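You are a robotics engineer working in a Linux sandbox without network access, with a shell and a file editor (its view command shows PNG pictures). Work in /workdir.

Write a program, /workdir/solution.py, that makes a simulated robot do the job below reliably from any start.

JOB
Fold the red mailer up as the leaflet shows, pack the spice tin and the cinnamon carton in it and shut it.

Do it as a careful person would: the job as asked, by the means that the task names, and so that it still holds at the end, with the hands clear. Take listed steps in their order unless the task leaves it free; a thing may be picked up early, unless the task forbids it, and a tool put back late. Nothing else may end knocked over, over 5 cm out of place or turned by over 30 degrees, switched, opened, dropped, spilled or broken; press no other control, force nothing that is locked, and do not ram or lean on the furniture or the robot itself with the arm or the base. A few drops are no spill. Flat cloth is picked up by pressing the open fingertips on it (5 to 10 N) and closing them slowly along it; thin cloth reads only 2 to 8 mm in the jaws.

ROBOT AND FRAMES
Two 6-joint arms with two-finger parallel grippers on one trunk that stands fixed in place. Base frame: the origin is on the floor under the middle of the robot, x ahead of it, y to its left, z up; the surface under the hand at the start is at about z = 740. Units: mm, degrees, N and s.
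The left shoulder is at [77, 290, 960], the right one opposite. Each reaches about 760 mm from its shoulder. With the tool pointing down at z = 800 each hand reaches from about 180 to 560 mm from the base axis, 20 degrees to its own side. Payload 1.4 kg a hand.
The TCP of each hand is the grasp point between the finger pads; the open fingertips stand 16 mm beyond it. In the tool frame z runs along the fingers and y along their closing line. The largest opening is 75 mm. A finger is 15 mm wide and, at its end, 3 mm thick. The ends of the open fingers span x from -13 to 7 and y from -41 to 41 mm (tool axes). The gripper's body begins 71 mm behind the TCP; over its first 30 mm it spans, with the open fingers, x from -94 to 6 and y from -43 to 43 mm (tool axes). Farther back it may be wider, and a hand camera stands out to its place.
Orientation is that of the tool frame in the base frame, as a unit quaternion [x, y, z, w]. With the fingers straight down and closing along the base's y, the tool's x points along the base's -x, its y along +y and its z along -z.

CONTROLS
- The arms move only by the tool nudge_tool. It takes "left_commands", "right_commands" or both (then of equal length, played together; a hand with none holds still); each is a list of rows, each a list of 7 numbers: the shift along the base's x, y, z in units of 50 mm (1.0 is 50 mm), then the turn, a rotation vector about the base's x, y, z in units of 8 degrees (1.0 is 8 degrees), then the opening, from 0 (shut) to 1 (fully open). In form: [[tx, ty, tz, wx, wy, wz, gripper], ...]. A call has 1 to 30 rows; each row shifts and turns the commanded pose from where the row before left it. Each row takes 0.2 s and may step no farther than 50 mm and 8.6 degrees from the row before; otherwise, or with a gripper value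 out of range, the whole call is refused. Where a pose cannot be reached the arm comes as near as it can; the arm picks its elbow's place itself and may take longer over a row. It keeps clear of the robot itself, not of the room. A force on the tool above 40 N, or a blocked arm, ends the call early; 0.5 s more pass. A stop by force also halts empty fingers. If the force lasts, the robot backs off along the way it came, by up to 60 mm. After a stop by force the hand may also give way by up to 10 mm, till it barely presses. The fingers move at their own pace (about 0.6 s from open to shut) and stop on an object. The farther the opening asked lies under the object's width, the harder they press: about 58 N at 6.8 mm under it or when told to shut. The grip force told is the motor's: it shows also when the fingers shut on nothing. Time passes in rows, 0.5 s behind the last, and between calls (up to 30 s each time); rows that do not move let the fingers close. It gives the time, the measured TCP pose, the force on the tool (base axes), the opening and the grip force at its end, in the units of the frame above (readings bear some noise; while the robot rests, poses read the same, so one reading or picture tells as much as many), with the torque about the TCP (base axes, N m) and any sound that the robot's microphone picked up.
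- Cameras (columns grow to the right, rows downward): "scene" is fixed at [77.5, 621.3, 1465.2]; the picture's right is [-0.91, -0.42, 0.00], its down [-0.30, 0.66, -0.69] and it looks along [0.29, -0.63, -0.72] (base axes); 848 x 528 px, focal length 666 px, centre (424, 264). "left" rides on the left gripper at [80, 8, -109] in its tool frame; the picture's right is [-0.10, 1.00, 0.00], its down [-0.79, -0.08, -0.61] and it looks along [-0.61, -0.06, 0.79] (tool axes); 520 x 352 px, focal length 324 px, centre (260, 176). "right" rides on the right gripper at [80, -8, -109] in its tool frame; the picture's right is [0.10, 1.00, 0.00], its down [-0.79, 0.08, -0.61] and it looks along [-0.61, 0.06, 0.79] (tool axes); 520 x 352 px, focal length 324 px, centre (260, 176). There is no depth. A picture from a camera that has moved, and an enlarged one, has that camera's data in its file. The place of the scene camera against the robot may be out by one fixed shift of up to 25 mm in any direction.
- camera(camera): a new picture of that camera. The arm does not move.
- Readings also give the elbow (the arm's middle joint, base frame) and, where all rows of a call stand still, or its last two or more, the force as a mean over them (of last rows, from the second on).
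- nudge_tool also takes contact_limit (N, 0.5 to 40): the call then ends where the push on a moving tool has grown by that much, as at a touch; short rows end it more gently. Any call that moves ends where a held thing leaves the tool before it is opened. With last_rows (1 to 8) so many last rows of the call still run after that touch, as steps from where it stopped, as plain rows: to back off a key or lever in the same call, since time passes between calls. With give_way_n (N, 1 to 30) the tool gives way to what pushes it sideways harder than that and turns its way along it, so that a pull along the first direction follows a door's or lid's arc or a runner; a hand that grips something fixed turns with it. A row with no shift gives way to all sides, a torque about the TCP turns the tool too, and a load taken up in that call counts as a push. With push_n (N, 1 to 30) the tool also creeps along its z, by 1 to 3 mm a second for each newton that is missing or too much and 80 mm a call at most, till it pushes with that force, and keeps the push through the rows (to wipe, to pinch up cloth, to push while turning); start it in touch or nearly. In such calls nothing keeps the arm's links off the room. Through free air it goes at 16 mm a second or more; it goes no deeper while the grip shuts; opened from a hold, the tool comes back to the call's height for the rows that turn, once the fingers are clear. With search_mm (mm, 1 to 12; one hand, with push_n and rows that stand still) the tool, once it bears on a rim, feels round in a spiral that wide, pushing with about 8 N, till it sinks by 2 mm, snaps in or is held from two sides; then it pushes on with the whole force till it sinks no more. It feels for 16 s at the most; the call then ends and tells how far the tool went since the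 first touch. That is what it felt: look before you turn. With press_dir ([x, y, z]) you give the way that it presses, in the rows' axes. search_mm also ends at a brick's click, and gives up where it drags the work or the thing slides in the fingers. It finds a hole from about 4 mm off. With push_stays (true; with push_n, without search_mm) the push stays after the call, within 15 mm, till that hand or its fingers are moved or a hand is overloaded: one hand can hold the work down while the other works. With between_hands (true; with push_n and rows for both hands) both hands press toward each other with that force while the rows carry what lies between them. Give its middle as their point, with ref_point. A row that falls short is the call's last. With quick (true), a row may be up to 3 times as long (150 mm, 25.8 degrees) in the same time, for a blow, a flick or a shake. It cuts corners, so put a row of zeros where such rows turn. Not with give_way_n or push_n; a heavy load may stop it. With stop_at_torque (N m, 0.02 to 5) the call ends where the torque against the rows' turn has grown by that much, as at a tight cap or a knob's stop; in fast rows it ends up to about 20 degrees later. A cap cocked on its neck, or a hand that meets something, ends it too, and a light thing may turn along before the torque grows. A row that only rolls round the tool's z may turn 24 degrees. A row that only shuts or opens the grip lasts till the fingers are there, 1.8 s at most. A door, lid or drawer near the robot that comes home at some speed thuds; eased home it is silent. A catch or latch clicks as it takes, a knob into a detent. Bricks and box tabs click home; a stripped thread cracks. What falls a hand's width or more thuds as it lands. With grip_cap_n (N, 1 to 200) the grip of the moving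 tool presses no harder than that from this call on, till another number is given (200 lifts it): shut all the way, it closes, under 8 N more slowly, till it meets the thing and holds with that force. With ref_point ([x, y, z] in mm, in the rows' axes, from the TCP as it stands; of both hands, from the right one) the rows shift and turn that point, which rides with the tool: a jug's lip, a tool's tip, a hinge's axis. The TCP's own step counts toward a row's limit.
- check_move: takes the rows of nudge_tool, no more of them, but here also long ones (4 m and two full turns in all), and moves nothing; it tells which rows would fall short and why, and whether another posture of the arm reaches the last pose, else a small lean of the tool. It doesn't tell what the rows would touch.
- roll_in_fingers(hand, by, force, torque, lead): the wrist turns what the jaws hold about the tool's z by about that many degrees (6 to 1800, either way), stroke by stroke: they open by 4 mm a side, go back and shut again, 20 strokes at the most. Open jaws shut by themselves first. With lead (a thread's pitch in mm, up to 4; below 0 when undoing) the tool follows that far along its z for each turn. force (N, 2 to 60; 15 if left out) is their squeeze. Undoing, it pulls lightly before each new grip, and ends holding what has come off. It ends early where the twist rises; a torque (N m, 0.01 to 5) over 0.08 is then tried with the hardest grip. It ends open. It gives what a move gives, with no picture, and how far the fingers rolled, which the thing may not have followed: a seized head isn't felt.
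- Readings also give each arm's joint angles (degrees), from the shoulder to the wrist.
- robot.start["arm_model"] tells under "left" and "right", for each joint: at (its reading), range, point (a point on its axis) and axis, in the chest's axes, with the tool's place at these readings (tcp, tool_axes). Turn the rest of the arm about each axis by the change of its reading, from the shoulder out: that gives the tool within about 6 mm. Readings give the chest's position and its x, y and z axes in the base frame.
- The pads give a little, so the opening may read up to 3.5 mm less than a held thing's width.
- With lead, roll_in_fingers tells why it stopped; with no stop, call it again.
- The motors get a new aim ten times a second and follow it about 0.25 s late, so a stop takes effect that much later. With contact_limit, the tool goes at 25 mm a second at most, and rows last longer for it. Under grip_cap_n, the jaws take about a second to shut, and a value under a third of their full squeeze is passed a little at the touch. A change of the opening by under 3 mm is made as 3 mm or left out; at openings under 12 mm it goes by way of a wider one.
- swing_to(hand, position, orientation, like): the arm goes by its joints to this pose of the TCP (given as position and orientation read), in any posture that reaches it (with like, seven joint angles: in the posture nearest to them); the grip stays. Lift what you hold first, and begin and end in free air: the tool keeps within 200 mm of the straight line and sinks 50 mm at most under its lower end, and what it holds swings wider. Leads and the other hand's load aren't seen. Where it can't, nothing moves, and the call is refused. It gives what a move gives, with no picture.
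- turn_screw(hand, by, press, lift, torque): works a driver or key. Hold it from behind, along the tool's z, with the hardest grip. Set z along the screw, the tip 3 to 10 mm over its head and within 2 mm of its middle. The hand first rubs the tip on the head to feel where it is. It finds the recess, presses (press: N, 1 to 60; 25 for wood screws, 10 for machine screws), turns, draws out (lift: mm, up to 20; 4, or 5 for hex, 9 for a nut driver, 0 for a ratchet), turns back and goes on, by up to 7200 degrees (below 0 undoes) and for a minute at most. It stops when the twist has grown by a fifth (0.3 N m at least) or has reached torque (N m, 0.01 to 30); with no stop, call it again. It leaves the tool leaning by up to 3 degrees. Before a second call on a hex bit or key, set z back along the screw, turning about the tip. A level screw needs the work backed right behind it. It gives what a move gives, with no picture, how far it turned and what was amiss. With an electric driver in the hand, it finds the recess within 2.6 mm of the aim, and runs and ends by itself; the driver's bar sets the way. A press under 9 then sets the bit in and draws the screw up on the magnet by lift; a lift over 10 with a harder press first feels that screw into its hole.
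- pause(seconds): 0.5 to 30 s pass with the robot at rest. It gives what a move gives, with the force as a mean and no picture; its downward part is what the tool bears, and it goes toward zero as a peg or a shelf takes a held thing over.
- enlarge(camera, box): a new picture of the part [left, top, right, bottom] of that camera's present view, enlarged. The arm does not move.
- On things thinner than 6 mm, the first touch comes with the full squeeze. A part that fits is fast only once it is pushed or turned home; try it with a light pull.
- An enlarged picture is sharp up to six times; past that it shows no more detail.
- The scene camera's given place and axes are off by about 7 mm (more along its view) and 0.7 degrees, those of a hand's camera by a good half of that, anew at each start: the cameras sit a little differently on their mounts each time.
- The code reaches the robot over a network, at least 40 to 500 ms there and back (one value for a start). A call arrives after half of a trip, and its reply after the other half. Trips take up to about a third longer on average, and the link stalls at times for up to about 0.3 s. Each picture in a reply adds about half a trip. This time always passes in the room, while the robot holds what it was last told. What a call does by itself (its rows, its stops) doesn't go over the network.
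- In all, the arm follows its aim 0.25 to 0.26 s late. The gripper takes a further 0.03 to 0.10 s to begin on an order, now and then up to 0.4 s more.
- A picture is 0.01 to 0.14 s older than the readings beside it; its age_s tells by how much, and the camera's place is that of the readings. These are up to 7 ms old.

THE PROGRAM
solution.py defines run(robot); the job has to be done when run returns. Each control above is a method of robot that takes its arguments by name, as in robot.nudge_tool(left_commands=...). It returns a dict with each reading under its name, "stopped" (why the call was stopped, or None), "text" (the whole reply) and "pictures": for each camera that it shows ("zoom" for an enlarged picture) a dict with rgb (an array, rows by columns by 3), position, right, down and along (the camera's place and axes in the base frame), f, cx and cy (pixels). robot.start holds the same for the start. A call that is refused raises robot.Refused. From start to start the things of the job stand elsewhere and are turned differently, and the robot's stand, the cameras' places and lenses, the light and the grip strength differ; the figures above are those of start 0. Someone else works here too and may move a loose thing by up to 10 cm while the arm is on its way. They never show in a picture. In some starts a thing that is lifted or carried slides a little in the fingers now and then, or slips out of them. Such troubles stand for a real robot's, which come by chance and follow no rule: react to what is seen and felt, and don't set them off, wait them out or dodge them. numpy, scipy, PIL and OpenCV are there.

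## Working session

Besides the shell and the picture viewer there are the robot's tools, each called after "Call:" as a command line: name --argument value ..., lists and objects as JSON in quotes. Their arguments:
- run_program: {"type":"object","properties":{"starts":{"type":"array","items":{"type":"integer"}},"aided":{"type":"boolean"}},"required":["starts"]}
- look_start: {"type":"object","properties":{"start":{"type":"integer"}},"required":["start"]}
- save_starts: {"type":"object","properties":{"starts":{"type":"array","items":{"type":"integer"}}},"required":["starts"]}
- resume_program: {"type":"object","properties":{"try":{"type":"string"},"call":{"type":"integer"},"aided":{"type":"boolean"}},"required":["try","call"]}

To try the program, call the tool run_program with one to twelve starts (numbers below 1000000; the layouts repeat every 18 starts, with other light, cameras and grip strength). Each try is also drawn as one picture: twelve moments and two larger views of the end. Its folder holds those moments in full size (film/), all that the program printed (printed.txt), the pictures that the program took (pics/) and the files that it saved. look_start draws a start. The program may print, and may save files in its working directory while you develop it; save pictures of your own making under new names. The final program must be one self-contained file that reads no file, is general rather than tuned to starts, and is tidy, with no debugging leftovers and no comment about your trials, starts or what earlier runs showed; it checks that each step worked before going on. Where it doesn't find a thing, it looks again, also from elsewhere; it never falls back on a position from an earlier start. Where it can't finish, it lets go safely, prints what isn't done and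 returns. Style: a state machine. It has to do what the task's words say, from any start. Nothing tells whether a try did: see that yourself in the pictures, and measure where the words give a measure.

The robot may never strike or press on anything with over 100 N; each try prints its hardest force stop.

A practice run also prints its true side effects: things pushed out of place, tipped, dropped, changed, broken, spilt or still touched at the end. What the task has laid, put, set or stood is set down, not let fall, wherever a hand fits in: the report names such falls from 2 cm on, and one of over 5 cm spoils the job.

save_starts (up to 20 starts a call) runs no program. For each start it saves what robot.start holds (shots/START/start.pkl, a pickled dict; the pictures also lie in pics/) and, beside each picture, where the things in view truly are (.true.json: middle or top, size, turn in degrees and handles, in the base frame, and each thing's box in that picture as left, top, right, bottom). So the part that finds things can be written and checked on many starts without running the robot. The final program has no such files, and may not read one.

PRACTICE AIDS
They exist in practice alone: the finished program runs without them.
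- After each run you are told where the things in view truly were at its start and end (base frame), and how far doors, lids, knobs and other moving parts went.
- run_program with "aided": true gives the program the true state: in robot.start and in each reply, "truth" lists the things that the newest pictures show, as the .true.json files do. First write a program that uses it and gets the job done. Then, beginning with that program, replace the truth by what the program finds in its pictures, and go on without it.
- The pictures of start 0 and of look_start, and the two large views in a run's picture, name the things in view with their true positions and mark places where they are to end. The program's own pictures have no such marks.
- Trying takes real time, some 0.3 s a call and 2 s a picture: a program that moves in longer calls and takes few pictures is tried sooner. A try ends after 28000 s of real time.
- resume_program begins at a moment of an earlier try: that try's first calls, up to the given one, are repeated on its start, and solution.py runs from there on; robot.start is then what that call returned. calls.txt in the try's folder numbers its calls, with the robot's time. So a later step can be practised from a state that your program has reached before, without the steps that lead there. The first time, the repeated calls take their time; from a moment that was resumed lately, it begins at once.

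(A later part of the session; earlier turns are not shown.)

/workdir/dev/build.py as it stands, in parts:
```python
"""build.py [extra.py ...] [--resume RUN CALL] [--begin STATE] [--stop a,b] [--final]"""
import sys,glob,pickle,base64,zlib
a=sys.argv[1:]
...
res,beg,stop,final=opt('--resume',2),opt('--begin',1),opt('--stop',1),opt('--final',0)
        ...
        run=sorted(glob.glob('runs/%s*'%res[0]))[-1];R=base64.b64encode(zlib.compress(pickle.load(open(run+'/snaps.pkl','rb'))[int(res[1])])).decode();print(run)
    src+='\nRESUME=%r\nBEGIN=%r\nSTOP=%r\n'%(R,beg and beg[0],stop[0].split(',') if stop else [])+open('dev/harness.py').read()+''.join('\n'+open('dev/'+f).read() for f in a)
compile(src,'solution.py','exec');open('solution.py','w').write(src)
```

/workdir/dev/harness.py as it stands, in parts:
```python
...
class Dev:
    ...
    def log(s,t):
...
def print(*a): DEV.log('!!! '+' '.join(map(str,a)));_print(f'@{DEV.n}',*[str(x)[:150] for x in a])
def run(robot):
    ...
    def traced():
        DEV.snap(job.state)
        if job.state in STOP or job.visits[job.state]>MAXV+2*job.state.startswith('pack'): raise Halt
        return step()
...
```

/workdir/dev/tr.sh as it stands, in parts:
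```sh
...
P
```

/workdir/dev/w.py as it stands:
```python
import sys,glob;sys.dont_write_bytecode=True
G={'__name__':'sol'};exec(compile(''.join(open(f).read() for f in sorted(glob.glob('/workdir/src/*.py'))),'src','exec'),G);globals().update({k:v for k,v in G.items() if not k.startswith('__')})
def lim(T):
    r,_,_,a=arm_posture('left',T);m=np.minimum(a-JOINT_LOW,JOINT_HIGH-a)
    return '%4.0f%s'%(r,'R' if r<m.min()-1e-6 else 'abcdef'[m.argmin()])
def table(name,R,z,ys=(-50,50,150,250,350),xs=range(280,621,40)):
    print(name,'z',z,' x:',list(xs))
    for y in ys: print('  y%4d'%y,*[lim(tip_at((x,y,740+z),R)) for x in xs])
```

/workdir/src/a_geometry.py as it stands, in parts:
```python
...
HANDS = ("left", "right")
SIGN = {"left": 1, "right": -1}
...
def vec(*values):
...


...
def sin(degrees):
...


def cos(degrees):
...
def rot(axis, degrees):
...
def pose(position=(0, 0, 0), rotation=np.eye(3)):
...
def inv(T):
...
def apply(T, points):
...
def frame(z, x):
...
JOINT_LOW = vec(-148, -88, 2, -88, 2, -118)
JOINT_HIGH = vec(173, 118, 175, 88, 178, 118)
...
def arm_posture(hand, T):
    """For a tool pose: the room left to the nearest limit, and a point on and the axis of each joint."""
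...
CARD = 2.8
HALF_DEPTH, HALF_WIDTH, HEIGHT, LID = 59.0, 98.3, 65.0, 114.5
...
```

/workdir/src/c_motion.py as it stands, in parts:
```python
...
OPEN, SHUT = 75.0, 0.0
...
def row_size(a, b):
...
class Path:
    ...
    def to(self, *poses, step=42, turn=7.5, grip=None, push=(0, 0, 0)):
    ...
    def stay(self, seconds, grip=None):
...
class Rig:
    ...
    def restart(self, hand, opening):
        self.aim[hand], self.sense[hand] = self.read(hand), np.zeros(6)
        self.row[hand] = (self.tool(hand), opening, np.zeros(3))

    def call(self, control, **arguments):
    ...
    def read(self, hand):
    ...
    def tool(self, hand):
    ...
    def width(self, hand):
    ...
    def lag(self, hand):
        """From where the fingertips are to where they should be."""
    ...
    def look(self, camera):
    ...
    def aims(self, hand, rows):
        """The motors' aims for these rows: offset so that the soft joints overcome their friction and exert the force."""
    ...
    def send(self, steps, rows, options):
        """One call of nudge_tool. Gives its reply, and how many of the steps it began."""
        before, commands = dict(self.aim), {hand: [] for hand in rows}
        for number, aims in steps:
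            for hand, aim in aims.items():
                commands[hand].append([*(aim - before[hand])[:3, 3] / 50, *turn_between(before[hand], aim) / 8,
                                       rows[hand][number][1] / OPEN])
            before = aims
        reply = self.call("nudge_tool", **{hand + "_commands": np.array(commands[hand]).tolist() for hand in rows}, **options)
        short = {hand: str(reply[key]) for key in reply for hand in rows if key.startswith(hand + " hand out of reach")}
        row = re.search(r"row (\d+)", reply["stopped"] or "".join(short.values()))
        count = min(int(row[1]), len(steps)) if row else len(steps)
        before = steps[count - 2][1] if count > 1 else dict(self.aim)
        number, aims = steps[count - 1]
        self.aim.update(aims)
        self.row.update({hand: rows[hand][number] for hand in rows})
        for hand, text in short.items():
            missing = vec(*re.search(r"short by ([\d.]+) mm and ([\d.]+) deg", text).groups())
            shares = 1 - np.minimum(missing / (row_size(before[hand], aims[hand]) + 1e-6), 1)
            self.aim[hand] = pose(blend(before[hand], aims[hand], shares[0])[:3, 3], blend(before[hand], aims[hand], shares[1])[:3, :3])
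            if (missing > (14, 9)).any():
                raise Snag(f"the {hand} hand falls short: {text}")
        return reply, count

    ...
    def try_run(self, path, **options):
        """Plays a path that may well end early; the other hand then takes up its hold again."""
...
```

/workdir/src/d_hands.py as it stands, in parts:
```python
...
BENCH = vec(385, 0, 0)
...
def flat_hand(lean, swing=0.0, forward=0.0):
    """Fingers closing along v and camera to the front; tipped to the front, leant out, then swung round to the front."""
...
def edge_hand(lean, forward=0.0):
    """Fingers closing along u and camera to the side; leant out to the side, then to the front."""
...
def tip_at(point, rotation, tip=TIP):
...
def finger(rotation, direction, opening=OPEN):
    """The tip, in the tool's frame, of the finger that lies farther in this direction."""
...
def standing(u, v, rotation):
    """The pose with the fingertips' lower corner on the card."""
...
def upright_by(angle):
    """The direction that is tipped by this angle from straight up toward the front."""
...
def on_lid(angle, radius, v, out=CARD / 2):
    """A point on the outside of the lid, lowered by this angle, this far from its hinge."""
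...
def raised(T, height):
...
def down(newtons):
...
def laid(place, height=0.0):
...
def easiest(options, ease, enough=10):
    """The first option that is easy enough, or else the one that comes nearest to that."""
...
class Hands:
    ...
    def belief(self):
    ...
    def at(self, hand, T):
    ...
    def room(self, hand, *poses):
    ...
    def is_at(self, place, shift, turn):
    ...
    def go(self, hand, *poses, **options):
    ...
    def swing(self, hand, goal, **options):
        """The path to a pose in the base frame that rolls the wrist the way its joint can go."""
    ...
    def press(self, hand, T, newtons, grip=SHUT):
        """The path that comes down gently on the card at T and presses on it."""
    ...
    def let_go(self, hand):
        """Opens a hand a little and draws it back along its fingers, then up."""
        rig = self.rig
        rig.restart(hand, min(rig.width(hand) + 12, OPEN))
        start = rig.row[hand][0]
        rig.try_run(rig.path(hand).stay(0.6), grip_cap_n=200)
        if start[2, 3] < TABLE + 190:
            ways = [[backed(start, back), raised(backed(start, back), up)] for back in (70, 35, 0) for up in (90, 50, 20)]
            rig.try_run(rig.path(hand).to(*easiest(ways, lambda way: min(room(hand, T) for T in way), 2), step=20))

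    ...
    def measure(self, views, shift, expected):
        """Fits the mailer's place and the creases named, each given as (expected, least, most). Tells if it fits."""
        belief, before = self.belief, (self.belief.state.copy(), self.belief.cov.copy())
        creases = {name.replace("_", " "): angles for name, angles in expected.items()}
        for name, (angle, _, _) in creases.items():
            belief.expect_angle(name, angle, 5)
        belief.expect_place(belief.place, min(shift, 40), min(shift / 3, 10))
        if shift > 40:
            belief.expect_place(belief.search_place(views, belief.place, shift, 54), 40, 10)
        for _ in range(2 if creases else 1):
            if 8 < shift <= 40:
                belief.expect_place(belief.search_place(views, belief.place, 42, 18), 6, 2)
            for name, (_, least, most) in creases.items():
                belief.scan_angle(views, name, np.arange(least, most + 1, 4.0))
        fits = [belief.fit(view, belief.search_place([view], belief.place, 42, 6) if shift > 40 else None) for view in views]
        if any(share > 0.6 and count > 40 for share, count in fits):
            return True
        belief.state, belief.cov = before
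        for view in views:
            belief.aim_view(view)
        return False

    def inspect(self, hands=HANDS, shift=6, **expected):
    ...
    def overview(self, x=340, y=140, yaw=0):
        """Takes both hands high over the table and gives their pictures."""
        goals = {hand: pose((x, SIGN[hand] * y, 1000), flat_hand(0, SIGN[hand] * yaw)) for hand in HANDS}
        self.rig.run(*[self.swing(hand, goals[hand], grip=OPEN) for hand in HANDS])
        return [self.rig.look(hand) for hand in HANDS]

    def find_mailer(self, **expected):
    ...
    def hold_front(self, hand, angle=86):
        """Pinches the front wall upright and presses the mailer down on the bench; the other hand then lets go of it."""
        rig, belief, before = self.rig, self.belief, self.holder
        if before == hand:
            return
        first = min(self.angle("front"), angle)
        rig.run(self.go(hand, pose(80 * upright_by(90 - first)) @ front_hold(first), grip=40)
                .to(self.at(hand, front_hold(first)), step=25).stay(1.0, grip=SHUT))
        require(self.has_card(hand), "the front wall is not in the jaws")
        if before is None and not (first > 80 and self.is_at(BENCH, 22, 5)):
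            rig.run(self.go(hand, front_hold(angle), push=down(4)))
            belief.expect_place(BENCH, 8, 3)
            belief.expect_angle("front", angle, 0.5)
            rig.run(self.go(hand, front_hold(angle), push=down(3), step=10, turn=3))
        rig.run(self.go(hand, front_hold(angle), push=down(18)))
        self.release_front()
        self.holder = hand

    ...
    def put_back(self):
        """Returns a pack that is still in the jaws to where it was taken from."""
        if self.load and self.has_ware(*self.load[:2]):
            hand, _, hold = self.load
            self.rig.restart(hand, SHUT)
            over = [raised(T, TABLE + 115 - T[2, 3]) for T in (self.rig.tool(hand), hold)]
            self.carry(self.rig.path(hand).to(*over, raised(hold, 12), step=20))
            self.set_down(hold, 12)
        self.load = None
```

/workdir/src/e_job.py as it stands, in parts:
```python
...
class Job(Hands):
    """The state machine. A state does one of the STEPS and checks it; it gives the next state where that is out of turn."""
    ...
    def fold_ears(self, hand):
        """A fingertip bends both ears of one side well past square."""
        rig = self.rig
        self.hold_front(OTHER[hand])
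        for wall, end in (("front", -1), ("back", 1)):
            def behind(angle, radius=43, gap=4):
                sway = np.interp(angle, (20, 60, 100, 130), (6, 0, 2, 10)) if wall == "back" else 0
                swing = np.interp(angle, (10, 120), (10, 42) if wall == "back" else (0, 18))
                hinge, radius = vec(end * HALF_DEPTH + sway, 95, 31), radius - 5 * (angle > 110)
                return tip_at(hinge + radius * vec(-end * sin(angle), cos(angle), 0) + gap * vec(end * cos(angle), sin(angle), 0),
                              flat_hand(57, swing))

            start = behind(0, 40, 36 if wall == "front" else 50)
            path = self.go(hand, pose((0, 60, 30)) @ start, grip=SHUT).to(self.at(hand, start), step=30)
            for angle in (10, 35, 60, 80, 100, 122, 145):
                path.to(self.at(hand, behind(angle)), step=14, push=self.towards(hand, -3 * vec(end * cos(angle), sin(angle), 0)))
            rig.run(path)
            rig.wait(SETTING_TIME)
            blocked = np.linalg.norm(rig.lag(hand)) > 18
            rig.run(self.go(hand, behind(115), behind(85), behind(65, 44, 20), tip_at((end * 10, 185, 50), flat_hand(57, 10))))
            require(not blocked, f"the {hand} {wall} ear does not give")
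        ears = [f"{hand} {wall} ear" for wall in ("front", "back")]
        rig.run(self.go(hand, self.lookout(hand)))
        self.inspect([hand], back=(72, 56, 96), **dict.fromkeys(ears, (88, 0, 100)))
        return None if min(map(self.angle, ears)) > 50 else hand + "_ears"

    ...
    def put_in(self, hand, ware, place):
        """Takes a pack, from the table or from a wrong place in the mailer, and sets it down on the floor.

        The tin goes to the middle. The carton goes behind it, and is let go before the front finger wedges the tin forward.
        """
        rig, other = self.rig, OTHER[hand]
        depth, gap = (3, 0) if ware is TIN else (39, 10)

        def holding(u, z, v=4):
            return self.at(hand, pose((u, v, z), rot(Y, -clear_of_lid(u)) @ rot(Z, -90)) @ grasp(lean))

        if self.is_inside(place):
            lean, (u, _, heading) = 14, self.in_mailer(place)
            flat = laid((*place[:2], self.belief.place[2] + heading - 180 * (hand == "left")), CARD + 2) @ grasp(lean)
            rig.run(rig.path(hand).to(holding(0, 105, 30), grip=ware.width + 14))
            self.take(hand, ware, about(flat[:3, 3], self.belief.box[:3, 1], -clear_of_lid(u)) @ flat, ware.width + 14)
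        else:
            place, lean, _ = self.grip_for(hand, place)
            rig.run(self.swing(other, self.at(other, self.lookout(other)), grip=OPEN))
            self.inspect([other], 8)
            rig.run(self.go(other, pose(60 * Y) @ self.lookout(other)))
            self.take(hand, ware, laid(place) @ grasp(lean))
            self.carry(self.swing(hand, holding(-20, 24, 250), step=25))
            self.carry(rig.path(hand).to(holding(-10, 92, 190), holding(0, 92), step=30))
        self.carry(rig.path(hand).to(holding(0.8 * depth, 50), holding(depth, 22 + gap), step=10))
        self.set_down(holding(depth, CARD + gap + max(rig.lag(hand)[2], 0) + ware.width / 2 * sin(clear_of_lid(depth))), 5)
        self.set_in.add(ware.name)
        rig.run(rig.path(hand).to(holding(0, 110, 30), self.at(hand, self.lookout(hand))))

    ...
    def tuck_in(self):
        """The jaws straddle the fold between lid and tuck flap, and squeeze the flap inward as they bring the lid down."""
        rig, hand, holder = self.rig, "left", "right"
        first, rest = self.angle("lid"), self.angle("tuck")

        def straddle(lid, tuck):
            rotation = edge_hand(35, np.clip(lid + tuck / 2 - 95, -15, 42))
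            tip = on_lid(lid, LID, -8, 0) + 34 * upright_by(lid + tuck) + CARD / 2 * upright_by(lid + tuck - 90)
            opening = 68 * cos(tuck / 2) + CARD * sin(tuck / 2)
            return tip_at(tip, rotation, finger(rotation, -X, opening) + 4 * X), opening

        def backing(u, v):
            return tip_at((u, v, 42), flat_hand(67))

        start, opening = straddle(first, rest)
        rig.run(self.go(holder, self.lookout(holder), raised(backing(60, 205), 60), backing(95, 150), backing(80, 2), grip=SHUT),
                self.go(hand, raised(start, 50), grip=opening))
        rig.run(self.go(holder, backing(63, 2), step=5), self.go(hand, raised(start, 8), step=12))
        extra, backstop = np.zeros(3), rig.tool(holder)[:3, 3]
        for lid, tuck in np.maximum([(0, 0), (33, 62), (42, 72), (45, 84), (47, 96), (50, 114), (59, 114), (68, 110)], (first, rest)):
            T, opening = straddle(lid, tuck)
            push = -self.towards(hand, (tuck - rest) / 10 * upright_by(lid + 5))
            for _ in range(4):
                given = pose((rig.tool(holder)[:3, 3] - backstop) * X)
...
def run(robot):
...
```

```bash
cd /workdir; dev/tr.sh 066_start8 114 175 150
```

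```text
114 pause [392 2 742 1]
115 fold_ears r:[11 -185 49] lag[-1 0 1] F[-4 2 3] w0 [392 2 1] RBE=85
116 fold_ears r:[0 -217 160] lag[0 2 0] F[6 2 1] w0 [392 2 1]
fit 1.00/139 [386.5 2.9 1.1] f=86 b=66 lbe=-11 lw=2 rfe=88 rbe=82
--- left_ears @117
118 hold_front r:[-62 -59 25] lag[2 1 1] F[-2 -1 1] w2 [392 2 1]
119 hold_front r:[-63 -61 23] lag[3 3 3] F[-3 0 20] w2 [392 2 742 1]
120 release_front l:[-62 59 107] lag[1 -3 -1] F[-3 1 -2] w40 [392 2 1]
121 fold_ears l:[-37 68 31] lag[8 4 0] F[2 1 -2] w0 [392 2 1]
122 fold_ears l:[-43 63 31] lag[9 4 0] F[3 0 -2] w0 [392 2 1]
123 pause [392 2 1]
124 fold_ears l:[-8 186 49] lag[-2 -1 1] F[-2 -2 0] w0 [392 2 1]
125 fold_ears l:[51 65 40] lag[-7 1 -9] F[-3 3 3] w0 [392 2 1] BW=62 LBE=140
126 pause [392 2 1]
127 fold_ears l:[9 183 50] lag[1 2 0] F[-3 -2 1] w0 [392 2 1] BW=64 LBE=81
128 fold_ears l:[0 215 160] lag[0 0 0] F[4 -1 0] w0 [392 2 1]
fit 1.00/125 [388.9 3.1 0.8] f=86 b=65 lfe=88 lbe=41 lw=2 rfe=88 rbe=81
--- left_ears @129
130 fold_ears l:[-28 79 31] lag[8 6 0] F[2 1 -2] w0 [392 2 1] LFE=121
131 fold_ears l:[-45 62 31] lag[11 4 0] F[2 0 -3] w0 [392 2 1] LFE=162
132 pause [392 2 1]
133 fold_ears l:[-10 186 48] lag[0 -1 2] F[-3 -2 0] w0 [392 2 1] LFE=96
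134 fold_ears l:[51 63 40] lag[-7 3 -9] F[-2 2 3] w0 [392 2 1] LBE=146
135 pause [392 2 1]
136 fold_ears l:[12 184 53] lag[-2 1 -3] F[-2 0 1] w0 [392 2 1] LBE=86
137 fold_ears l:[0 213 160] lag[0 2 0] F[6 -3 2] w0 [393 2 1]
fit 1.00/112 [389. 3.4 0.8] f=86 b=65 lfe=88 lbe=82 lw=2 rfe=88 rbe=81
--- left_wall @138
139 prop_back l:[68 83 30] lag[11 2 4] F[-6 -1 3] w0 [391 3 2] BW=89
140 prop_back l:[27 203 73] lag[3 2 1] F[4 2 -2] w0 [391 3 2]
141 roll_wall l:[-25 244 13] lag[3 0 -1] F[-1 1 3] w0 r:[-64 -65 31] lag[1 1 1] F[3 2 1] w2 [391 1 757 2 t9] ROW=9
142 roll_wall l:[-25 204 12] lag[3 -1 0] F[0 2 2] w0 [391 1 757 2 t9] LOW=2
143 roll_wall r:[-65 -62 23] lag[2 3 3] F[0 -4 20] w2 [393 0 1] LIW=7 LOW=13 LWT=8 ROW=1
144 roll_wall l:[-25 109 86] lag[3 4 -3] F[0 2 1] w58 [393 0 1] LBE=90 LIW=6 LOW=90
145 roll_wall l:[-26 82 73] lag[4 1 2] F[0 3 2] w58 [393 0 1] LIW=13 LWT=34
146 roll_wall l:[-26 78 48] lag[4 -3 7] F[1 -1 -2] w58 [393 0 1] LIW=11 LWT=88
147 roll_wall l:[-25 76 38] lag[3 2 1] F[-3 2 3] w46 [393 0 742 1] LFE=94 LIW=26 LWT=96
148 roll_wall l:[-24 83 30] lag[2 3 -2] F[-2 3 3] w28 [393 0 742 1] LFE=90 LIW=56
149 roll_wall l:[-24 92 31] lag[2 3 -7] F[1 -5 5] w11 [393 1 742 1 t1] FW=86 LIW=109 LWT=70
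150 roll_wall l:[-24 93 29] lag[2 2 -3] F[-2 0 15] w9 [393 1 1] BW=87
151 roll_wall l:[-25 92 29] lag[3 5 -2] F[-5 6 15] w10 [393 1 1] LIW=103 LWT=77
152 roll_wall l:[-25 93 28] lag[3 5 0] F[-5 7 14] w15 <heard:click, click> [393 1 1] LIW=92 LWT=88
153 roll_wall l:[-25 94 28] lag[3 5 1] F[-3 8 13] w19 [393 1 1] LIW=90 LWT=90
154 roll_wall l:[-23 93 107] lag[1 3 3] F[0 -1 -2] w36 [394 0 1] LBE=86 LFE=88 LIW=62 LOW=52 LWT=52
--- right_wall @154
155 hold_front l:[-60 52 32] lag[-1 6 -6] F[0 -1 5] w2 [395 0 742 1] LFE=82 LOW=43
156 hold_front l:[-60 55 30] lag[0 3 -4] F[-5 3 23] w2 [395 0 742 1]
157 release_front r:[-64 -59 106] lag[1 0 0] F[0 -1 -3] w40 [395 0 742 1]
158 roll_wall l:[-59 58 38] lag[-1 5 -6] F[0 -3 5] w2 r:[-25 -243 13] lag[3 -1 -1] F[0 -1 3] w0 [395 2 757 1 t9] FW=85
159 roll_wall r:[-22 -205 11] lag[0 2 1] F[0 -2 2] w0 [396 2 757 1 t9] ROW=3 RWT=2
160 roll_wall l:[-60 53 30] lag[-1 5 -4] F[-4 3 22] w2 [397 1 742 1] RIW=8 ROW=14 RWT=9
161 roll_wall r:[-26 -112 82] lag[4 -1 0] F[-1 -2 -1] w58 [397 1 742 1] RBE=90 ROW=90
162 roll_wall r:[-23 -86 72] lag[1 3 3] F[0 -5 4] w58 [397 1 742 1] RBE=93 RIW=13 RWT=37
163 roll_wall r:[-24 -81 47] lag[2 6 7] F[0 -1 -1] w58 [397 1 742 1] RIW=11 RWT=89
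164 roll_wall r:[-23 -81 37] lag[1 3 2] F[-2 -2 3] w46 [397 1 742 1] RBE=90 RIW=29 RWT=96
165 roll_wall r:[-22 -87 30] lag[0 2 -1] F[-3 -3 3] w30 [397 1 742 1] RFE=90 RIW=56
166 roll_wall r:[-22 -97 30] lag[0 3 -6] F[2 4 5] w10 [397 1 742 1 t1] RIW=109 RWT=70
167 roll_wall r:[-23 -97 28] lag[1 1 -2] F[-5 -4 16] w9 [397 1 1]
168 roll_wall r:[-23 -97 28] lag[1 0 -1] F[-4 -6 14] w11 [397 1 1] RIW=103 RWT=78
169 roll_wall r:[-24 -98 27] lag[2 0 1] F[-3 -7 14] w15 <heard:click, click> [397 1 1] RIW=94 RWT=86
170 roll_wall r:[-24 -99 27] lag[2 0 2] F[-1 -7 12] w20 [397 1 1] RIW=93
171 roll_wall r:[-22 -95 107] lag[0 -1 3] F[5 3 -1] w36 [398 1 742 1 t1] RIW=98 RWT=81
172 release_front l:[-61 57 109] lag[1 1 -3] F[5 -2 0] w40 [401 2 -1] FW=87
--- pack_tin @172
173 close_look l:[-131 351 107] lag[0 -1 1] F[-3 -1 -1] w75 [401 2 -1]
sight spice left [315.7 335. 170.4] mis 1.4 err [-4.3 1. ]
175 put_in r:[1 -216 159] lag[-1 1 1] F[2 1 1] w75 [401 2 -1]
```

```bash
cd /workdir; dev/tr.sh 066_start16 22 40 150; echo ...; dev/tr.sh 066_start16 58 93 200
```

```text
22 prise_wing l:[-11 132 151] lag[1 -2 -1] F[1 -1 1] w75 r:[-10 -129 151] lag[0 -1 -1] F[-7 -1 -1] w75 [279 127 34]
23 prise l:[191 113 63] lag[3 -1 0] F[0 -1 3] w75 [279 127 34]
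fit 1.00/48 [281.2 127.3 34.2]
25 prise l:[192 112 15] lag[2 0 -1] F[-1 0 1] w75 [279 127 34]
26 prise l:[192 103 11] lag[4 3 3] F[-2 3 11] w48 [279 128 742 34] LLW=6
27 prise l:[192 115 11] lag[4 -4 -2] F[3 -1 4] w75 [279 127 742 34]
28 prise l:[190 104 20] lag[6 -5 3] F[-2 3 8] w52 [279 126 742 34] LLW=48
29 prise l:[192 119 19] lag[4 -10 -3] F[3 -1 6] w74 [279 126 742 34] LLW=20
30 prise l:[192 112 63] lag[2 0 1] F[4 -3 -1] w75 [279 126 742 34]
fit 0.80/37 [281.2 126.8 33.9] lw=19
fit 0.81/39 [282.6 127.8 33.9] lw=18
!!! Could not prise the blank off the table: the mailer is not where it should be
32 let_go l:[192 112 62] lag[0 0 0] F[2 -2 -1] w75 [279 126 742 34]
33 let_go l:[187 112 223] lag[-1 -1 0] F[-1 1 -3] w75 [279 126 742 34]
34 let_go r:[-14 -126 152] lag[0 0 0] F[-2 -2 -1] w75 [279 126 742 34]
35 let_go r:[-19 -142 237] lag[-2 -1 3] F[-6 -1 -3] w75 [279 126 742 34]
36 overview l:[54 -23 246] lag[0 2 -2] F[-2 3 -2] w75 r:[-103 -252 239] lag[-1 0 5] F[4 0 2] w75 [279 126 742 34]
fit 0.97/147 [276.3 125.8 33.1] lw=12
fit 0.98/109 [277.5 124.9 33.2] lw=12
fit 1.00/237 [276.8 125.2 33.3] lw=13
--- clear_way @39
40 close_look r:[-248 -255 121] lag[-1 1 2] F[4 0 1] w75 [279 126 742 34]
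...
58 look_over l:[101 184 146] lag[-22 8 5] F[0 0 0] w0 r:[-17 -101 88] lag[3 -16 14] F[-1 0 -2] w0 <left hand out of reach, approached as far as the arm can:row 1 (row 1: the arm would meet the robot's
59 look_over l:[101 184 146] lag[-28 9 6] F[1 -1 0] w0 r:[-14 -118 100] lag[4 -32 22] F[1 0 -2] w0 <left hand out of reach, approached as far as the arm can:row 1 (row 1: the arm would meet the robot'
60 look_over l:[101 184 146] lag[-33 10 6] F[0 0 0] w0 r:[-10 -133 113] lag[5 -49 28] F[-3 -1 -2] w0 <left hand out of reach, approached as far as the arm can:row 1 (row 1: the arm would meet the robo
61 look_over l:[101 184 146] lag[-39 12 7] F[0 0 0] w0 r:[-7 -153 126] lag[7 -62 34] F[-6 0 -2] w0 <left hand out of reach, approached as far as the arm can:row 1 (row 1: the arm would meet the robot'
62 look_over l:[101 184 146] lag[-44 13 7] F[0 -1 0] w0 r:[-6 -165 131] lag[6 -50 29] F[-7 -2 -1] w0 <left hand out of reach, approached as far as the arm can:row 1 (row 1: the arm would meet the robo
63 look_over l:[101 184 146] lag[-49 15 7] F[0 -1 0] w0 r:[-5 -173 135] lag[5 -42 25] F[-6 0 -2] w0 <left hand out of reach, approached as far as the arm can:row 1 (row 1: the arm would meet the robot
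64 look_over l:[101 184 146] lag[-54 16 8] F[0 0 0] w0 r:[-4 -179 138] lag[4 -36 22] F[-6 0 -1] w0 <left hand out of reach, approached as far as the arm can:row 1 (row 1: the arm would meet the robot'
65 look_over l:[101 184 146] lag[-59 18 8] F[0 0 0] w0 r:[-4 -184 140] lag[4 -31 20] F[-8 0 -2] w0 <left hand out of reach, approached as far as the arm can:row 1 (row 1: the arm would meet the robot'
66 look_over l:[101 184 146] lag[-64 19 9] F[0 0 0] w0 r:[-3 -186 142] lag[3 -29 18] F[-5 1 -2] w0 <left hand out of reach, approached as far as the arm can:row 1 (row 1: the arm would meet the robot'
67 look_over l:[101 184 146] lag[-69 21 9] F[1 0 0] w0 r:[-3 -190 143] lag[3 -25 17] F[2 1 0] w0 <left hand out of reach, approached as far as the arm can:row 1 (row 1: the arm would meet the robot's 
68 look_over l:[101 184 146] lag[-74 22 10] F[0 0 1] w0 r:[-3 -192 145] lag[3 -23 15] F[-3 0 -1] w0 <left hand out of reach, approached as far as the arm can:row 1 (row 1: the arm would meet the robot
69 look_over l:[101 184 146] lag[-79 24 11] F[1 -1 -1] w0 r:[-3 -194 145] lag[3 -21 15] F[-3 0 0] w0 <left hand out of reach, approached as far as the arm can:row 1 (row 1: the arm would meet the robo
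70 look_over l:[101 184 146] lag[-83 25 11] F[0 -1 0] w0 r:[-2 -196 147] lag[2 -19 13] F[-5 1 -1] w0 <left hand out of reach, approached as far as the arm can:row 1 (row 1: the arm would meet the robo
71 look_over l:[100 184 146] lag[-88 27 12] F[0 1 1] w0 r:[-2 -196 148] lag[2 -19 12] F[-6 0 -1] w0 <left hand out of reach, approached as far as the arm can:row 1 (row 1: the arm would meet the robot
72 look_over l:[100 184 146] lag[-92 28 13] F[0 0 0] w0 r:[-1 -197 148] lag[1 -18 12] F[-4 0 -1] w0 <left hand out of reach, approached as far as the arm can:row 1 (row 1: the arm would meet the robot
73 look_over l:[100 184 146] lag[-96 29 13] F[0 0 -1] w0 r:[-2 -199 148] lag[2 -16 12] F[-4 0 -1] w0 <left hand out of reach, approached as far as the arm can:row 1 (row 1: the arm would meet the robo
74 look_over l:[100 184 146] lag[-100 31 14] F[0 0 0] w0 r:[-2 -200 149] lag[2 -15 11] F[-4 0 -1] w0 <left hand out of reach, approached as far as the arm can:row 1 (row 1: the arm would meet the robo
fit 0.61/51 [277.9 128.5 32. ] b=33 l=5 lw=25
fit 0.84/152 [275.5 126.8 31.6] b=33 l=4 lw=24
--- stand_back @76
77 bend_back l:[96 184 144] lag[-96 26 14] F[0 -1 0] w0 r:[13 -204 149] lag[-2 -9 -3] F[0 1 0] w75 <left hand out of reach, approached as far as the arm can:row 1 (row 1: the arm would meet the robot'
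78 bend_back l:[96 184 144] lag[-93 25 13] F[0 -1 0] w0 r:[12 -205 145] lag[-5 -2 -14] F[-5 -1 -1] w75 <left hand out of reach, approached as far as the arm can:row 1 (row 1: the arm would meet the ro
79 bend_back l:[96 184 144] lag[-90 24 12] F[0 1 0] w0 r:[12 -205 142] lag[-8 3 -25] F[3 1 1] w75 <left hand out of reach, approached as far as the arm can:row 1 (row 1: the arm would meet the robot's
80 bend_back l:[96 184 144] lag[-87 22 10] F[-1 0 0] w0 r:[11 -204 138] lag[-11 8 -35] F[4 1 0] w75 <left hand out of reach, approached as far as the arm can:row 1 (row 1: the arm would meet the robot
81 bend_back l:[96 184 144] lag[-84 21 9] F[1 -1 1] w0 r:[10 -203 131] lag[-13 13 -42] F[6 1 1] w75 <left hand out of reach, approached as far as the arm can:row 1 (row 1: the arm would meet the robot
82 bend_back l:[96 184 144] lag[-80 19 8] F[0 1 0] w0 r:[8 -200 126] lag[-16 16 -50] F[8 2 0] w75 <left hand out of reach, approached as far as the arm can:row 1 (row 1: the arm would meet the robot's
83 bend_back l:[96 184 144] lag[-77 18 6] F[0 0 0] w0 r:[6 -199 115] lag[-14 14 -69] F[7 1 0] w75 <left hand out of reach, approached as far as the arm can:row 1 (row 1: the arm would meet the robot's
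84 bend_back l:[96 184 144] lag[-73 16 5] F[1 -1 -1] w0 r:[4 -198 101] lag[-12 13 -84] F[5 0 0] w75 <left hand out of reach, approached as far as the arm can:row 1 (row 1: the arm would meet the robot
85 bend_back l:[96 184 144] lag[-70 15 4] F[0 0 0] w0 r:[2 -196 90] lag[-10 11 -78] F[3 0 -1] w75 <left hand out of reach, approached as far as the arm can:row 1 (row 1: the arm would meet the robot's
86 bend_back l:[96 184 144] lag[-66 13 2] F[0 -1 0] w0 r:[2 -194 83] lag[-10 10 -75] F[1 1 2] w75 <left hand out of reach, approached as far as the arm can:row 1 (row 1: the arm would meet the robot's
87 bend_back l:[96 184 144] lag[-62 11 1] F[0 -1 1] w0 r:[-1 -192 68] lag[-7 8 -65] F[1 1 1] w75 <left hand out of reach, approached as far as the arm can:row 1 (row 1: the arm would meet the robot's 
88 bend_back l:[96 184 144] lag[-58 10 0] F[0 0 0] w0 r:[-4 -192 54] lag[-4 7 -50] F[2 1 2] w75 <left hand out of reach, approached as far as the arm can:row 1 (row 1: the arm would meet the robot's b
89 bend_back l:[96 184 144] lag[-54 8 -1] F[1 0 1] w0 r:[-10 -192 36] lag[2 7 -32] F[1 0 2] w75 <left hand out of reach, approached as far as the arm can:row 1 (row 1: the arm would meet the robot's b
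90 bend_back l:[96 184 144] lag[-50 7 -2] F[1 0 1] w0 r:[-16 -192 14] lag[8 7 -10] F[1 0 1] w75 <left hand out of reach, approached as far as the arm can:row 1 (row 1: the arm would meet the robot's b
91 bend_back l:[96 184 144] lag[-46 6 -4] F[0 0 1] w0 r:[-19 -193 5] lag[11 8 0] F[-2 0 8] w75 <left hand out of reach, approached as far as the arm can:row 1 (row 1: the arm would meet the robot's bo
!!! Could not stand the back wall up: the left hand falls short: row 1 (row 1: the arm would meet the robot's body; short by 17.0 mm and 8.0 degrees)
92 let_go l:[96 185 144] lag[0 0 0] F[0 -1 1] w12 [282 127 742 32]
93 let_go l:[96 185 144] lag[-4 11 13] F[1 0 0] w12 <left hand out of reach, approached as far as the arm can:row 1 (row 1: the arm would meet the robot's body; short by 19.0 mm and 1.0> [282 127 742 
```

```bash
cd /workdir; dev/tr.sh 066_start1 0 999 150 | grep -- "^---" | tr '\n' ' '; echo; dev/tr.sh 066_start1 170 215 150 | grep -v "close_look"; dev/tr.sh 066_start1 250 273 150
```

```text
--- survey @0 --- clear_way @7 --- prise_wing @41 --- raise_back @51 --- stand_back @60 --- centre @68 --- crease_back @76 --- lean_back @84 --- raise_front @92 --- right_ears @112 --- left_ears @121 --- left_wall @133 --- right_wall @149 --- pack_tin @167 --- pack_tin @181 --- pack_tin @186 --- pack_carton @189 --- pack_carton @203 --- pack_tight @206 --- pack_tight @211 --- fold_tuck @214 --- right_wing @231 --- left_wing @246 --- lower_lid @261 --- tuck_in @272 --- tuck_in @278 --- tuck_in @284 --- tuck_in @290 --- end 
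170 put_in r:[1 -212 159] lag[-1 -3 1] F[-6 -3 -1] w75 [396 -1 -2]
fit 1.00/156 [393. 3.8 -0.9] f=91 b=89 rw=3
172 put_in r:[-1 -274 157] lag[1 -1 3] F[2 1 0] w75 [396 -1 -2]
173 take l:[111 326 11] lag[1 -3 0] F[-2 0 1] w75 [396 -1 -2]
174 take l:[112 325 12] lag[-1 -2 -1] F[-1 0 1] w51 [396 -1 -2] tin[522 317 750 -16 0]
175 take l:[108 325 28] lag[3 -2 5] F[-4 0 -1] w51 [396 -1 -2] tin[517 317 766 -16 1]
176 put_in l:[-24 252 31] lag[4 -2 4] F[2 -1 -3] w51 [396 -1 -2] tin[383 249 767 -92 1]
177 put_in l:[-3 6 100] lag[2 -2 3] F[-4 5 -2] w51 [396 -1 -2] tin[398 6 838 -92 8]in[2 7 98]
178 put_in l:[-1 7 31] lag[3 -3 2] F[-2 2 2] w51 [396 -1 -2] tin[400 6 769 -92 9]in[4 7 29]
179 set_down l:[-6 10 18] lag[7 -6 2] F[0 0 6] w51 [396 -1 -2] tin[396 10 756 -92 8]in[0 11 16]
180 set_down l:[-10 22 84] lag[0 -1 2] F[1 -2 -1] w56 [395 -1 -2] tin[396 10 753 -92 0]in[1 11 13]
181 put_in l:[-1 216 159] lag[1 -1 1] F[-3 1 -2] w56 [395 -1 -2]
--- pack_tin @181
fit 0.96/96 [388.4 3. -0.6] f=92 b=89 rw=3
sight spice left [388.4 11.1 88.7] mis 1.8 err [-7.6 1.1]
185 slide l:[10 6 13] lag[-3 2 -1] F[0 0 0] w0 [395 -1 -2] tin[376 9 753 -94 0]in[-19 9 13]
186 slide l:[0 214 157] lag[0 1 3] F[3 -2 -2] w0 [395 -1 -2] tin[373 10 753 -92 0]in[-22 10 13]
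--- pack_tin @186
fit 0.97/94 [388.3 3.8 -0.6] f=92 b=89 rw=3
sight spice left [365.7 12. 88.5] mis 1.2 err [-7.3 2. ]
--- pack_carton @189
sight cinna right [414.4 -366.8 93.2] mis 1.0 err [0.4 5.2]
192 put_in l:[0 215 157] lag[0 0 3] F[3 -1 0] w75 [395 -1 -2]
fit 1.00/153 [389.2 5.8 -1.2] f=92 b=89 rw=3
194 put_in l:[-1 275 157] lag[1 0 3] F[1 -1 0] w75 [395 -1 -2]
195 take r:[33 -370 10] lag[0 -2 1] F[-1 -1 2] w75 [395 -1 -2]
196 take r:[31 -369 8] lag[2 -3 3] F[-3 1 1] w43 [395 -1 -2] carton[411 -372 750 -88 0]
197 take r:[33 -369 31] lag[0 -3 2] F[1 0 -2] w43 [395 -1 -2] carton[413 -372 772 -88 0]
198 put_in r:[-21 -248 33] lag[1 -2 2] F[2 0 -1] w43 [395 -1 -2] carton[362 -250 775 -92 2]
199 put_in r:[-2 -4 101] lag[0 0 2] F[-1 -2 -1] w43 [395 -1 -2] carton[389 -6 841 -92 9]in[-6 -5 101]
200 put_in r:[34 -4 40] lag[2 0 2] F[1 1 0] w43 [395 -1 -2] carton[425 -7 781 -92 21]in[30 -5 41]
201 set_down r:[32 -5 28] lag[3 1 5] F[0 -1 3] w43 [395 -1 -2] carton[424 -9 769 -92 21]in[29 -7 29]
202 set_down r:[12 -20 93] lag[-1 -1 3] F[3 2 -1] w48 [397 -1 -1] carton[428 -9 753 -92 0]in[31 -7 13] tin[369 10 753 -96 0]in[-28 11 13]
203 put_in r:[-2 -213 158] lag[2 -2 2] F[3 1 0] w48 [397 -1 -1]
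--- pack_carton @203
fit 0.88/80 [394.4 6.3 -0.8] f=92 b=89 rw=3
sight cinna right [425.9 0. 89. ] mis 1.3 err [-2.1 9. ]
--- pack_tight @206
fit 0.95/98 [389.8 3.7 -0.5] f=92 b=89 rw=3
sight spice left [361.2 11.4 84.5] mis 5.0 err [-7.8 1.4]
210 slide l:[-15 11 21] lag[-2 -3 2] F[0 -1 3] w0 [397 -1 -1] tin[378 8 753 -96 0]in[-19 9 13]
211 slide l:[-3 215 158] lag[3 0 2] F[-1 -1 -2] w0 [397 -1 -1]
--- pack_tight @211
fit 0.98/96 [389.6 3.2 -0.5] f=92 b=89 rw=3
sight spice left [370.9 9.3 84.2] mis 1.5 err [-7.1 1.3]
--- fold_tuck @214
215 look_at_lid l:[10 150 229] lag[0 0 1] F[-6 1 -3] w75 r:[13 -149 230] lag[-3 -1 0] F[-6 -2 -3] w75 [397 -1 -1]
fit 1.00/130 [396.9 2.1 -4.4] f=92 b=89 t=50 rw=92
251 fold_wing l:[65 128 112] lag[0 -3 4] F[8 2 -3] w4 [402 -6 -5] carton[434 -15 753 -96 0]in[33 -6 13] LLW=4
252 fold_wing l:[60 124 112] lag[0 0 4] F[6 1 -1] w26 [402 -5 -5] LLW=24
253 fold_wing l:[46 97 113] lag[6 3 3] F[7 4 -3] w50 [402 -5 -5] LLW=79 lid=-1
254 fold_wing l:[47 67 115] lag[1 1 1] F[6 3 -3] w46 [402 -5 -5] LLW=124
255 fold_wing l:[54 54 114] lag[1 -5 2] F[-2 2 1] w13 [403 -5 -5] LLW=164
256 pause [403 -5 -5]
257 fold_wing l:[9 227 162] lag[1 -2 3] F[4 1 0] w75 [402 -4 742 -5] carton[433 -13 753 -95 0]in[32 -6 13] LLW=95 tin[383 6 753 -98 0]in[-20 8 13]
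258 release_front r:[-58 -54 106] lag[-2 -3 0] F[-1 -1 -2] w40 [402 -4 -5]
259 look_at_lid l:[10 151 227] lag[0 -1 3] F[2 -2 0] w75 r:[11 -148 228] lag[-1 -2 2] F[-3 -1 -1] w75 [402 -4 -5] TF=48
fit 1.00/212 [395.4 -0. -3.6] f=92 b=89 t=50 lw=72 rw=92
fit 0.98/208 [396.6 1.9 -3.6] f=92 b=89 t=50 lw=88 rw=92
--- lower_lid @261
262 lower_lid l:[34 75 214] lag[2 -2 2] F[4 0 2] w75 [402 -4 -5]
263 lower_lid l:[31 10 115] lag[-4 -9 -2] F[-2 4 8] w75 [407 -14 -6] carton[438 -23 753 -97 0]in[32 -6 13] lid=2 tin[389 -3 753 -100 0]in[-19 9 13] TF
264 lower_lid l:[33 12 111] lag[-8 -11 2] F[0 3 13] w75 [407 -14 742 -6] TF=91
265 lower_lid l:[21 13 104] lag[-6 -12 1] F[0 2 15] w75 [407 -14 -6] lid=14
266 lower_lid l:[7 12 90] lag[1 -10 5] F[-1 1 10] w75 [413 -16 -8] BW=91 carton[443 -26 753 -98 0]in[31 -6 13] lid=30 tin[394 -4 753 -101 0]in[-20 9 1
267 lower_lid l:[3 12 78] lag[0 -10 5] F[-1 2 7] w75 [414 -17 -9] lid=42 tin[396 -5 753 -102 0]in[-20 9 13] TF=84
268 lower_lid l:[8 3 87] lag[-8 -1 -15] F[-2 4 12] w74 [418 -23 -8] carton[449 -33 753 -98 0]in[32 -6 13] FW=91 lid=44 tin[400 -11 753 -102 0]in[-19 9
269 lower_lid l:[-32 72 189] lag[0 1 -1] F[2 -2 -1] w75 [411 -15 -6] carton[442 -23 753 -96 0]in[32 -5 13] FW=90 lid=21 tin[392 -3 753 -99 0]in[-20 10
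270 look_at_lid l:[10 148 231] lag[0 2 -1] F[-6 0 -3] w75 r:[11 -148 228] lag[-1 -2 2] F[-3 -1 -1] w75 [411 -15 -6]
fit 0.93/164 [404.4 -10.9 -4.5] f=92 b=89 l=24 t=51 lw=88 rw=92
fit 0.92/149 [404.8 -8.4 -4.6] f=92 b=90 l=23 t=50 lw=88 rw=92
--- tuck_in @272
!!! Could not tuck the flap in: the left hand cannot reach [420. -13. 980.]
273 let_go l:[-1 158 231] lag[0 0 0] F[-4 0 -2] w75 [411 -15 -6]
```

```bash
cd /workdir; cat dev/ld.py; cat > dev/r1.py <<'E'
import glob,numpy as np
exec(''.join(open(f).read() for f in sorted(glob.glob('/workdir/src/*.py'))))
np.set_printoptions(precision=0,suppress=True,linewidth=200)
def straddle(lid,tuck,lean=35,v=-8):
    rotation = edge_hand(lean, np.clip(lid + tuck / 2 - 95, -15, 42))
    tip = on_lid(lid, LID, v, 0) + 34 * upright_by(lid + tuck) + CARD / 2 * upright_by(lid + tuck - 90)
    opening = 68 * cos(tuck / 2) + CARD * sin(tuck / 2)
    return tip_at(tip, rotation, finger(rotation, -X, opening) + 4 * X)
def cradle(lid, gap=1, back=0):
    rotation = edge_hand(35, lid)
    return tip_at(on_lid(lid, LID + CARD / 2, 55, CARD / 2 + gap), rotation, finger(rotation, X) * Y + (6, 0, back - 71))
for place in((385,0,0),(395,-10,-3),(405,-10,-5),(365,0,0),(365,10,3),(350,0,0)):
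    B=laid(place);r=lambda T:'%4.0f'%room('left',B@T)
    print(place,'straddle',*[r(raised(straddle(21,51),h)) for h in(50,25,0)],'|',*[r(straddle(*a)) for a in((33,62),(45,84),(50,114),(68,110))],'cradle',r(raised(cradle(0,11,125),10)),*[r(cradle(a)) for a in(0,24,48)],r(cradle(26,8,125)),'look',r(tip_at((10, 150, 230), edge_hand(22))))
print(arm_posture('left',laid((405,-10,-5))@raised(straddle(21,51),50))[3],JOINT_LOW,JOINT_HIGH)
E
python3 dev/r1.py
```

```text
exec(open('/workdir/dev/w.py').read())
import json,pickle,glob
from PIL import Image
def load_view(png):
    j=json.load(open(png[:-4]+'.json'));cam=png[:-4].split('_')[-1]
    j=j.get('camera_data',j);p=dict(j);p['rgb']=np.array(Image.open(png).convert('RGB'))
    return View(cam,p)
def load_belief(run,n):
    d=pickle.loads(pickle.load(open(glob.glob(f'/workdir/runs/{run}*')[0]+'/snaps.pkl','rb'))[n]);b=Belief.__new__(Belief);b.__dict__.update(d['belief']);return b,d
(385, 0, 0) straddle    5   11   17 |   30   48   60   42 cradle   26   53   51   27   45 look   16
(395, -10, -3) straddle   -4    2    7 |   23   44   65   45 cradle   22   45   55   32   48 look   13
(405, -10, -5) straddle  -12   -4    1 |   16   40   66   47 cradle   18   39   58   36   51 look   10
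(365, 0, 0) straddle   12   19   24 |   34   51   56   33 cradle   28   56   47   27   41 look   18
(365, 10, 3) straddle   16   22   27 |   37   53   54   33 cradle   30   58   45   25   40 look   19
(350, 0, 0) straddle   16   22   27 |   37   53   53   28 cradle   30   58   45   20   39 look   19
[ 32.  61.  14. 100.  53. -56.] [-148.  -88.    2.  -88.    2. -118.] [173. 118. 175.  88. 178. 118.]
```

```bash
cd /workdir; python3 - <<'E'
p='src/c_motion.py';s=open(p).read()
s=s.replace('''        self.aim[hand], self.sense[hand] = self.read(hand), np.zeros(6)
        self.row[hand] = (self.tool(hand), opening, np.zeros(3))
''','''        """Takes the motors' aim to be where the hand stands, as it is at the start and after a stop."""
        self.aim[hand], self.sense[hand] = self.read(hand), np.zeros(6)
        self.relax(hand, opening)

    def relax(self, hand, opening):
        """Lets the next path begin where the hand stands, with no force."""
        self.row[hand] = (self.tool(hand), opening, np.zeros(3))
''')
s=s.replace('''            if (missing > (14, 9)).any():
''','''            goal = [aims[hand] for row, aims in steps if row == number][-1]
            if (row_size(self.aim[hand], goal) > (16, 10)).any():
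''')
open(p,'w').write(s)
p='src/d_hands.py';s=open(p).read()
s=s.replace('''        rig.restart(hand, min(rig.width(hand) + 12, OPEN))
        start = rig.row[hand][0]
        rig.try_run(rig.path(hand).stay(0.6), grip_cap_n=200)
''','''        rig.relax(hand, rig.row[hand][1])
        start = rig.row[hand][0]
        rig.try_run(rig.path(hand).stay(0.4).stay(0.6, grip=min(rig.width(hand) + 14, OPEN)), grip_cap_n=200)
''')
s=s.replace("self.rig.restart(hand, SHUT)","self.rig.relax(hand, SHUT)")
s=s.replace("share > 0.6 and count > 40","share > 0.6 and count > 25")
s=s.replace('''        goals = {hand: pose((x, SIGN[hand] * y, 1000), flat_hand(0, SIGN[hand] * yaw)) for hand in HANDS}
        self.rig.run(*[self.swing(hand, goals[hand], grip=OPEN) for hand in HANDS])
        return [self.rig.look(hand) for hand in HANDS]
''','''        rig = self.rig
        rig.run(*[self.swing(hand, pose((x, SIGN[hand] * y, 1000), flat_hand(0, SIGN[hand] * yaw)), grip=OPEN) for hand in HANDS])
        for hand in HANDS:
            if np.linalg.norm(rig.lag(hand)) > 12:
                rig.restart(hand, OPEN)
        return [rig.look(hand) for hand in HANDS]
''')
s=s.replace("self.is_at(BENCH, 22, 5)","self.is_at(BENCH, 12, 3)")
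open(p,'w').write(s)
p='src/e_job.py';s=open(p).read()
s=s.replace("(39, 10)","(42, 10)")
s=s.replace('''        def straddle(lid, tuck):
            rotation = edge_hand(35, np.clip(lid + tuck / 2 - 95, -15, 42))
''','''        def straddle(lid, tuck, least=None):
            rotation = edge_hand(35, np.clip(lid + tuck / 2 - 95, least or least_forward, 42))
''')
s=s.replace('''        start, opening = straddle(first, rest)
''','''        least_forward = easiest((-15, -8, -1, 6), lambda least: self.room(hand, raised(straddle(first, rest, least)[0], 50)), 5)
        start, opening = straddle(first, rest)
''')
open(p,'w').write(s)
p='dev/harness.py';s=open(p).read()
s=s.replace("MAXV+2*job.state.startswith('pack')","MAXV+2*job.state.startswith(('pack','prise'))")
open(p,'w').write(s)
E
cat > dev/x10.py <<'E'
def raise_front(self):
    rig,hand,holder=self.rig,'left','right'
    rig.run(self.press(holder, standing(-15, 58, edge_hand(40)), 24))
    edge,outward,camera_side,tip_back=vec(-124,60,0),-X,Y,20
    gap=6;upright = rot(np.cross(Z, camera_side), tip_back) @ frame(-Z, camera_side)
    pin, bite = edge + (gap - OPEN) * outward + CARD * Z, OPEN - gap
    def rocked(angle, opening=OPEN): return tip_at(pin, rot(np.cross(outward, Z), angle) @ upright, finger(upright, -outward, opening) + 4 * X)
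    def pinching(angle, opening): return trim @ self.at(hand, rocked(angle, opening))
    def tips():
        T=inv(self.belief.box)@rig.tool(hand);w=rig.width(hand)
        return [apply(T,finger(upright,d,w)+4*X) for d in(outward,-outward)]
    rig.run(self.go(hand, raised(rocked(0), 100), raised(rocked(0), 60), grip=OPEN));self.inspect([hand], 8)
    rig.run(self.go(hand, raised(rocked(-2), 12), step=25));trim = pose(rig.lag(hand) * (1, 1, 0))
    for a,n in((-7,7),(4,12),(-7,7),(-4,10),(-2,12),(0,12),(2,12),(4,12)):
        rig.run(rig.path(hand).to(pinching(a,OPEN),step=5,turn=4,push=down(n)).stay(0.4))
        o,p=tips();DEV.log('');DEV.log(f'PROBE {a} outer {o} pin {p} torque {np.array(rig.reading[hand+"_ft_torque"])*100}')
    for off in(2,1,0,-1,-2,-3,-4,-5):
        rig.run(self.go(hand, raised(rocked(-2), 10), step=25,grip=OPEN))
        level=-2.2+off
        path = rig.path(hand).to(pinching(level, OPEN), step=5)
        path.to(path.last[0], push=down(12)).to(pinching(level, bite), push=down(12), grip=bite - 3).stay(0.8)
        rig.run(path,grip_cap_n=7);o,p=tips();w0=rig.width(hand)
        path=rig.path(hand).to(pinching(0.5+off, bite), push=down(12), grip=bite - 22, turn=1.5)
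        path.to(pinching(6+off, bite - 1), push=down(12)).stay(1.2)
        rig.try_run(path, grip_cap_n=7);o2,p2=tips();DEV.log('');DEV.log(f'OFF {off} w {w0:.1f} {rig.width(hand):.1f} outer {o} {o2} pin {p} {p2} FW {DEV.truth["front wall"]["now"]}')
        rig.try_run(rig.path(hand).stay(0.6, grip=OPEN))
    raise Halt
Job.raise_front=raise_front
E
python3 dev/build.py x10.py --resume 066_start3 87
```

```text
runs/066_start3
```

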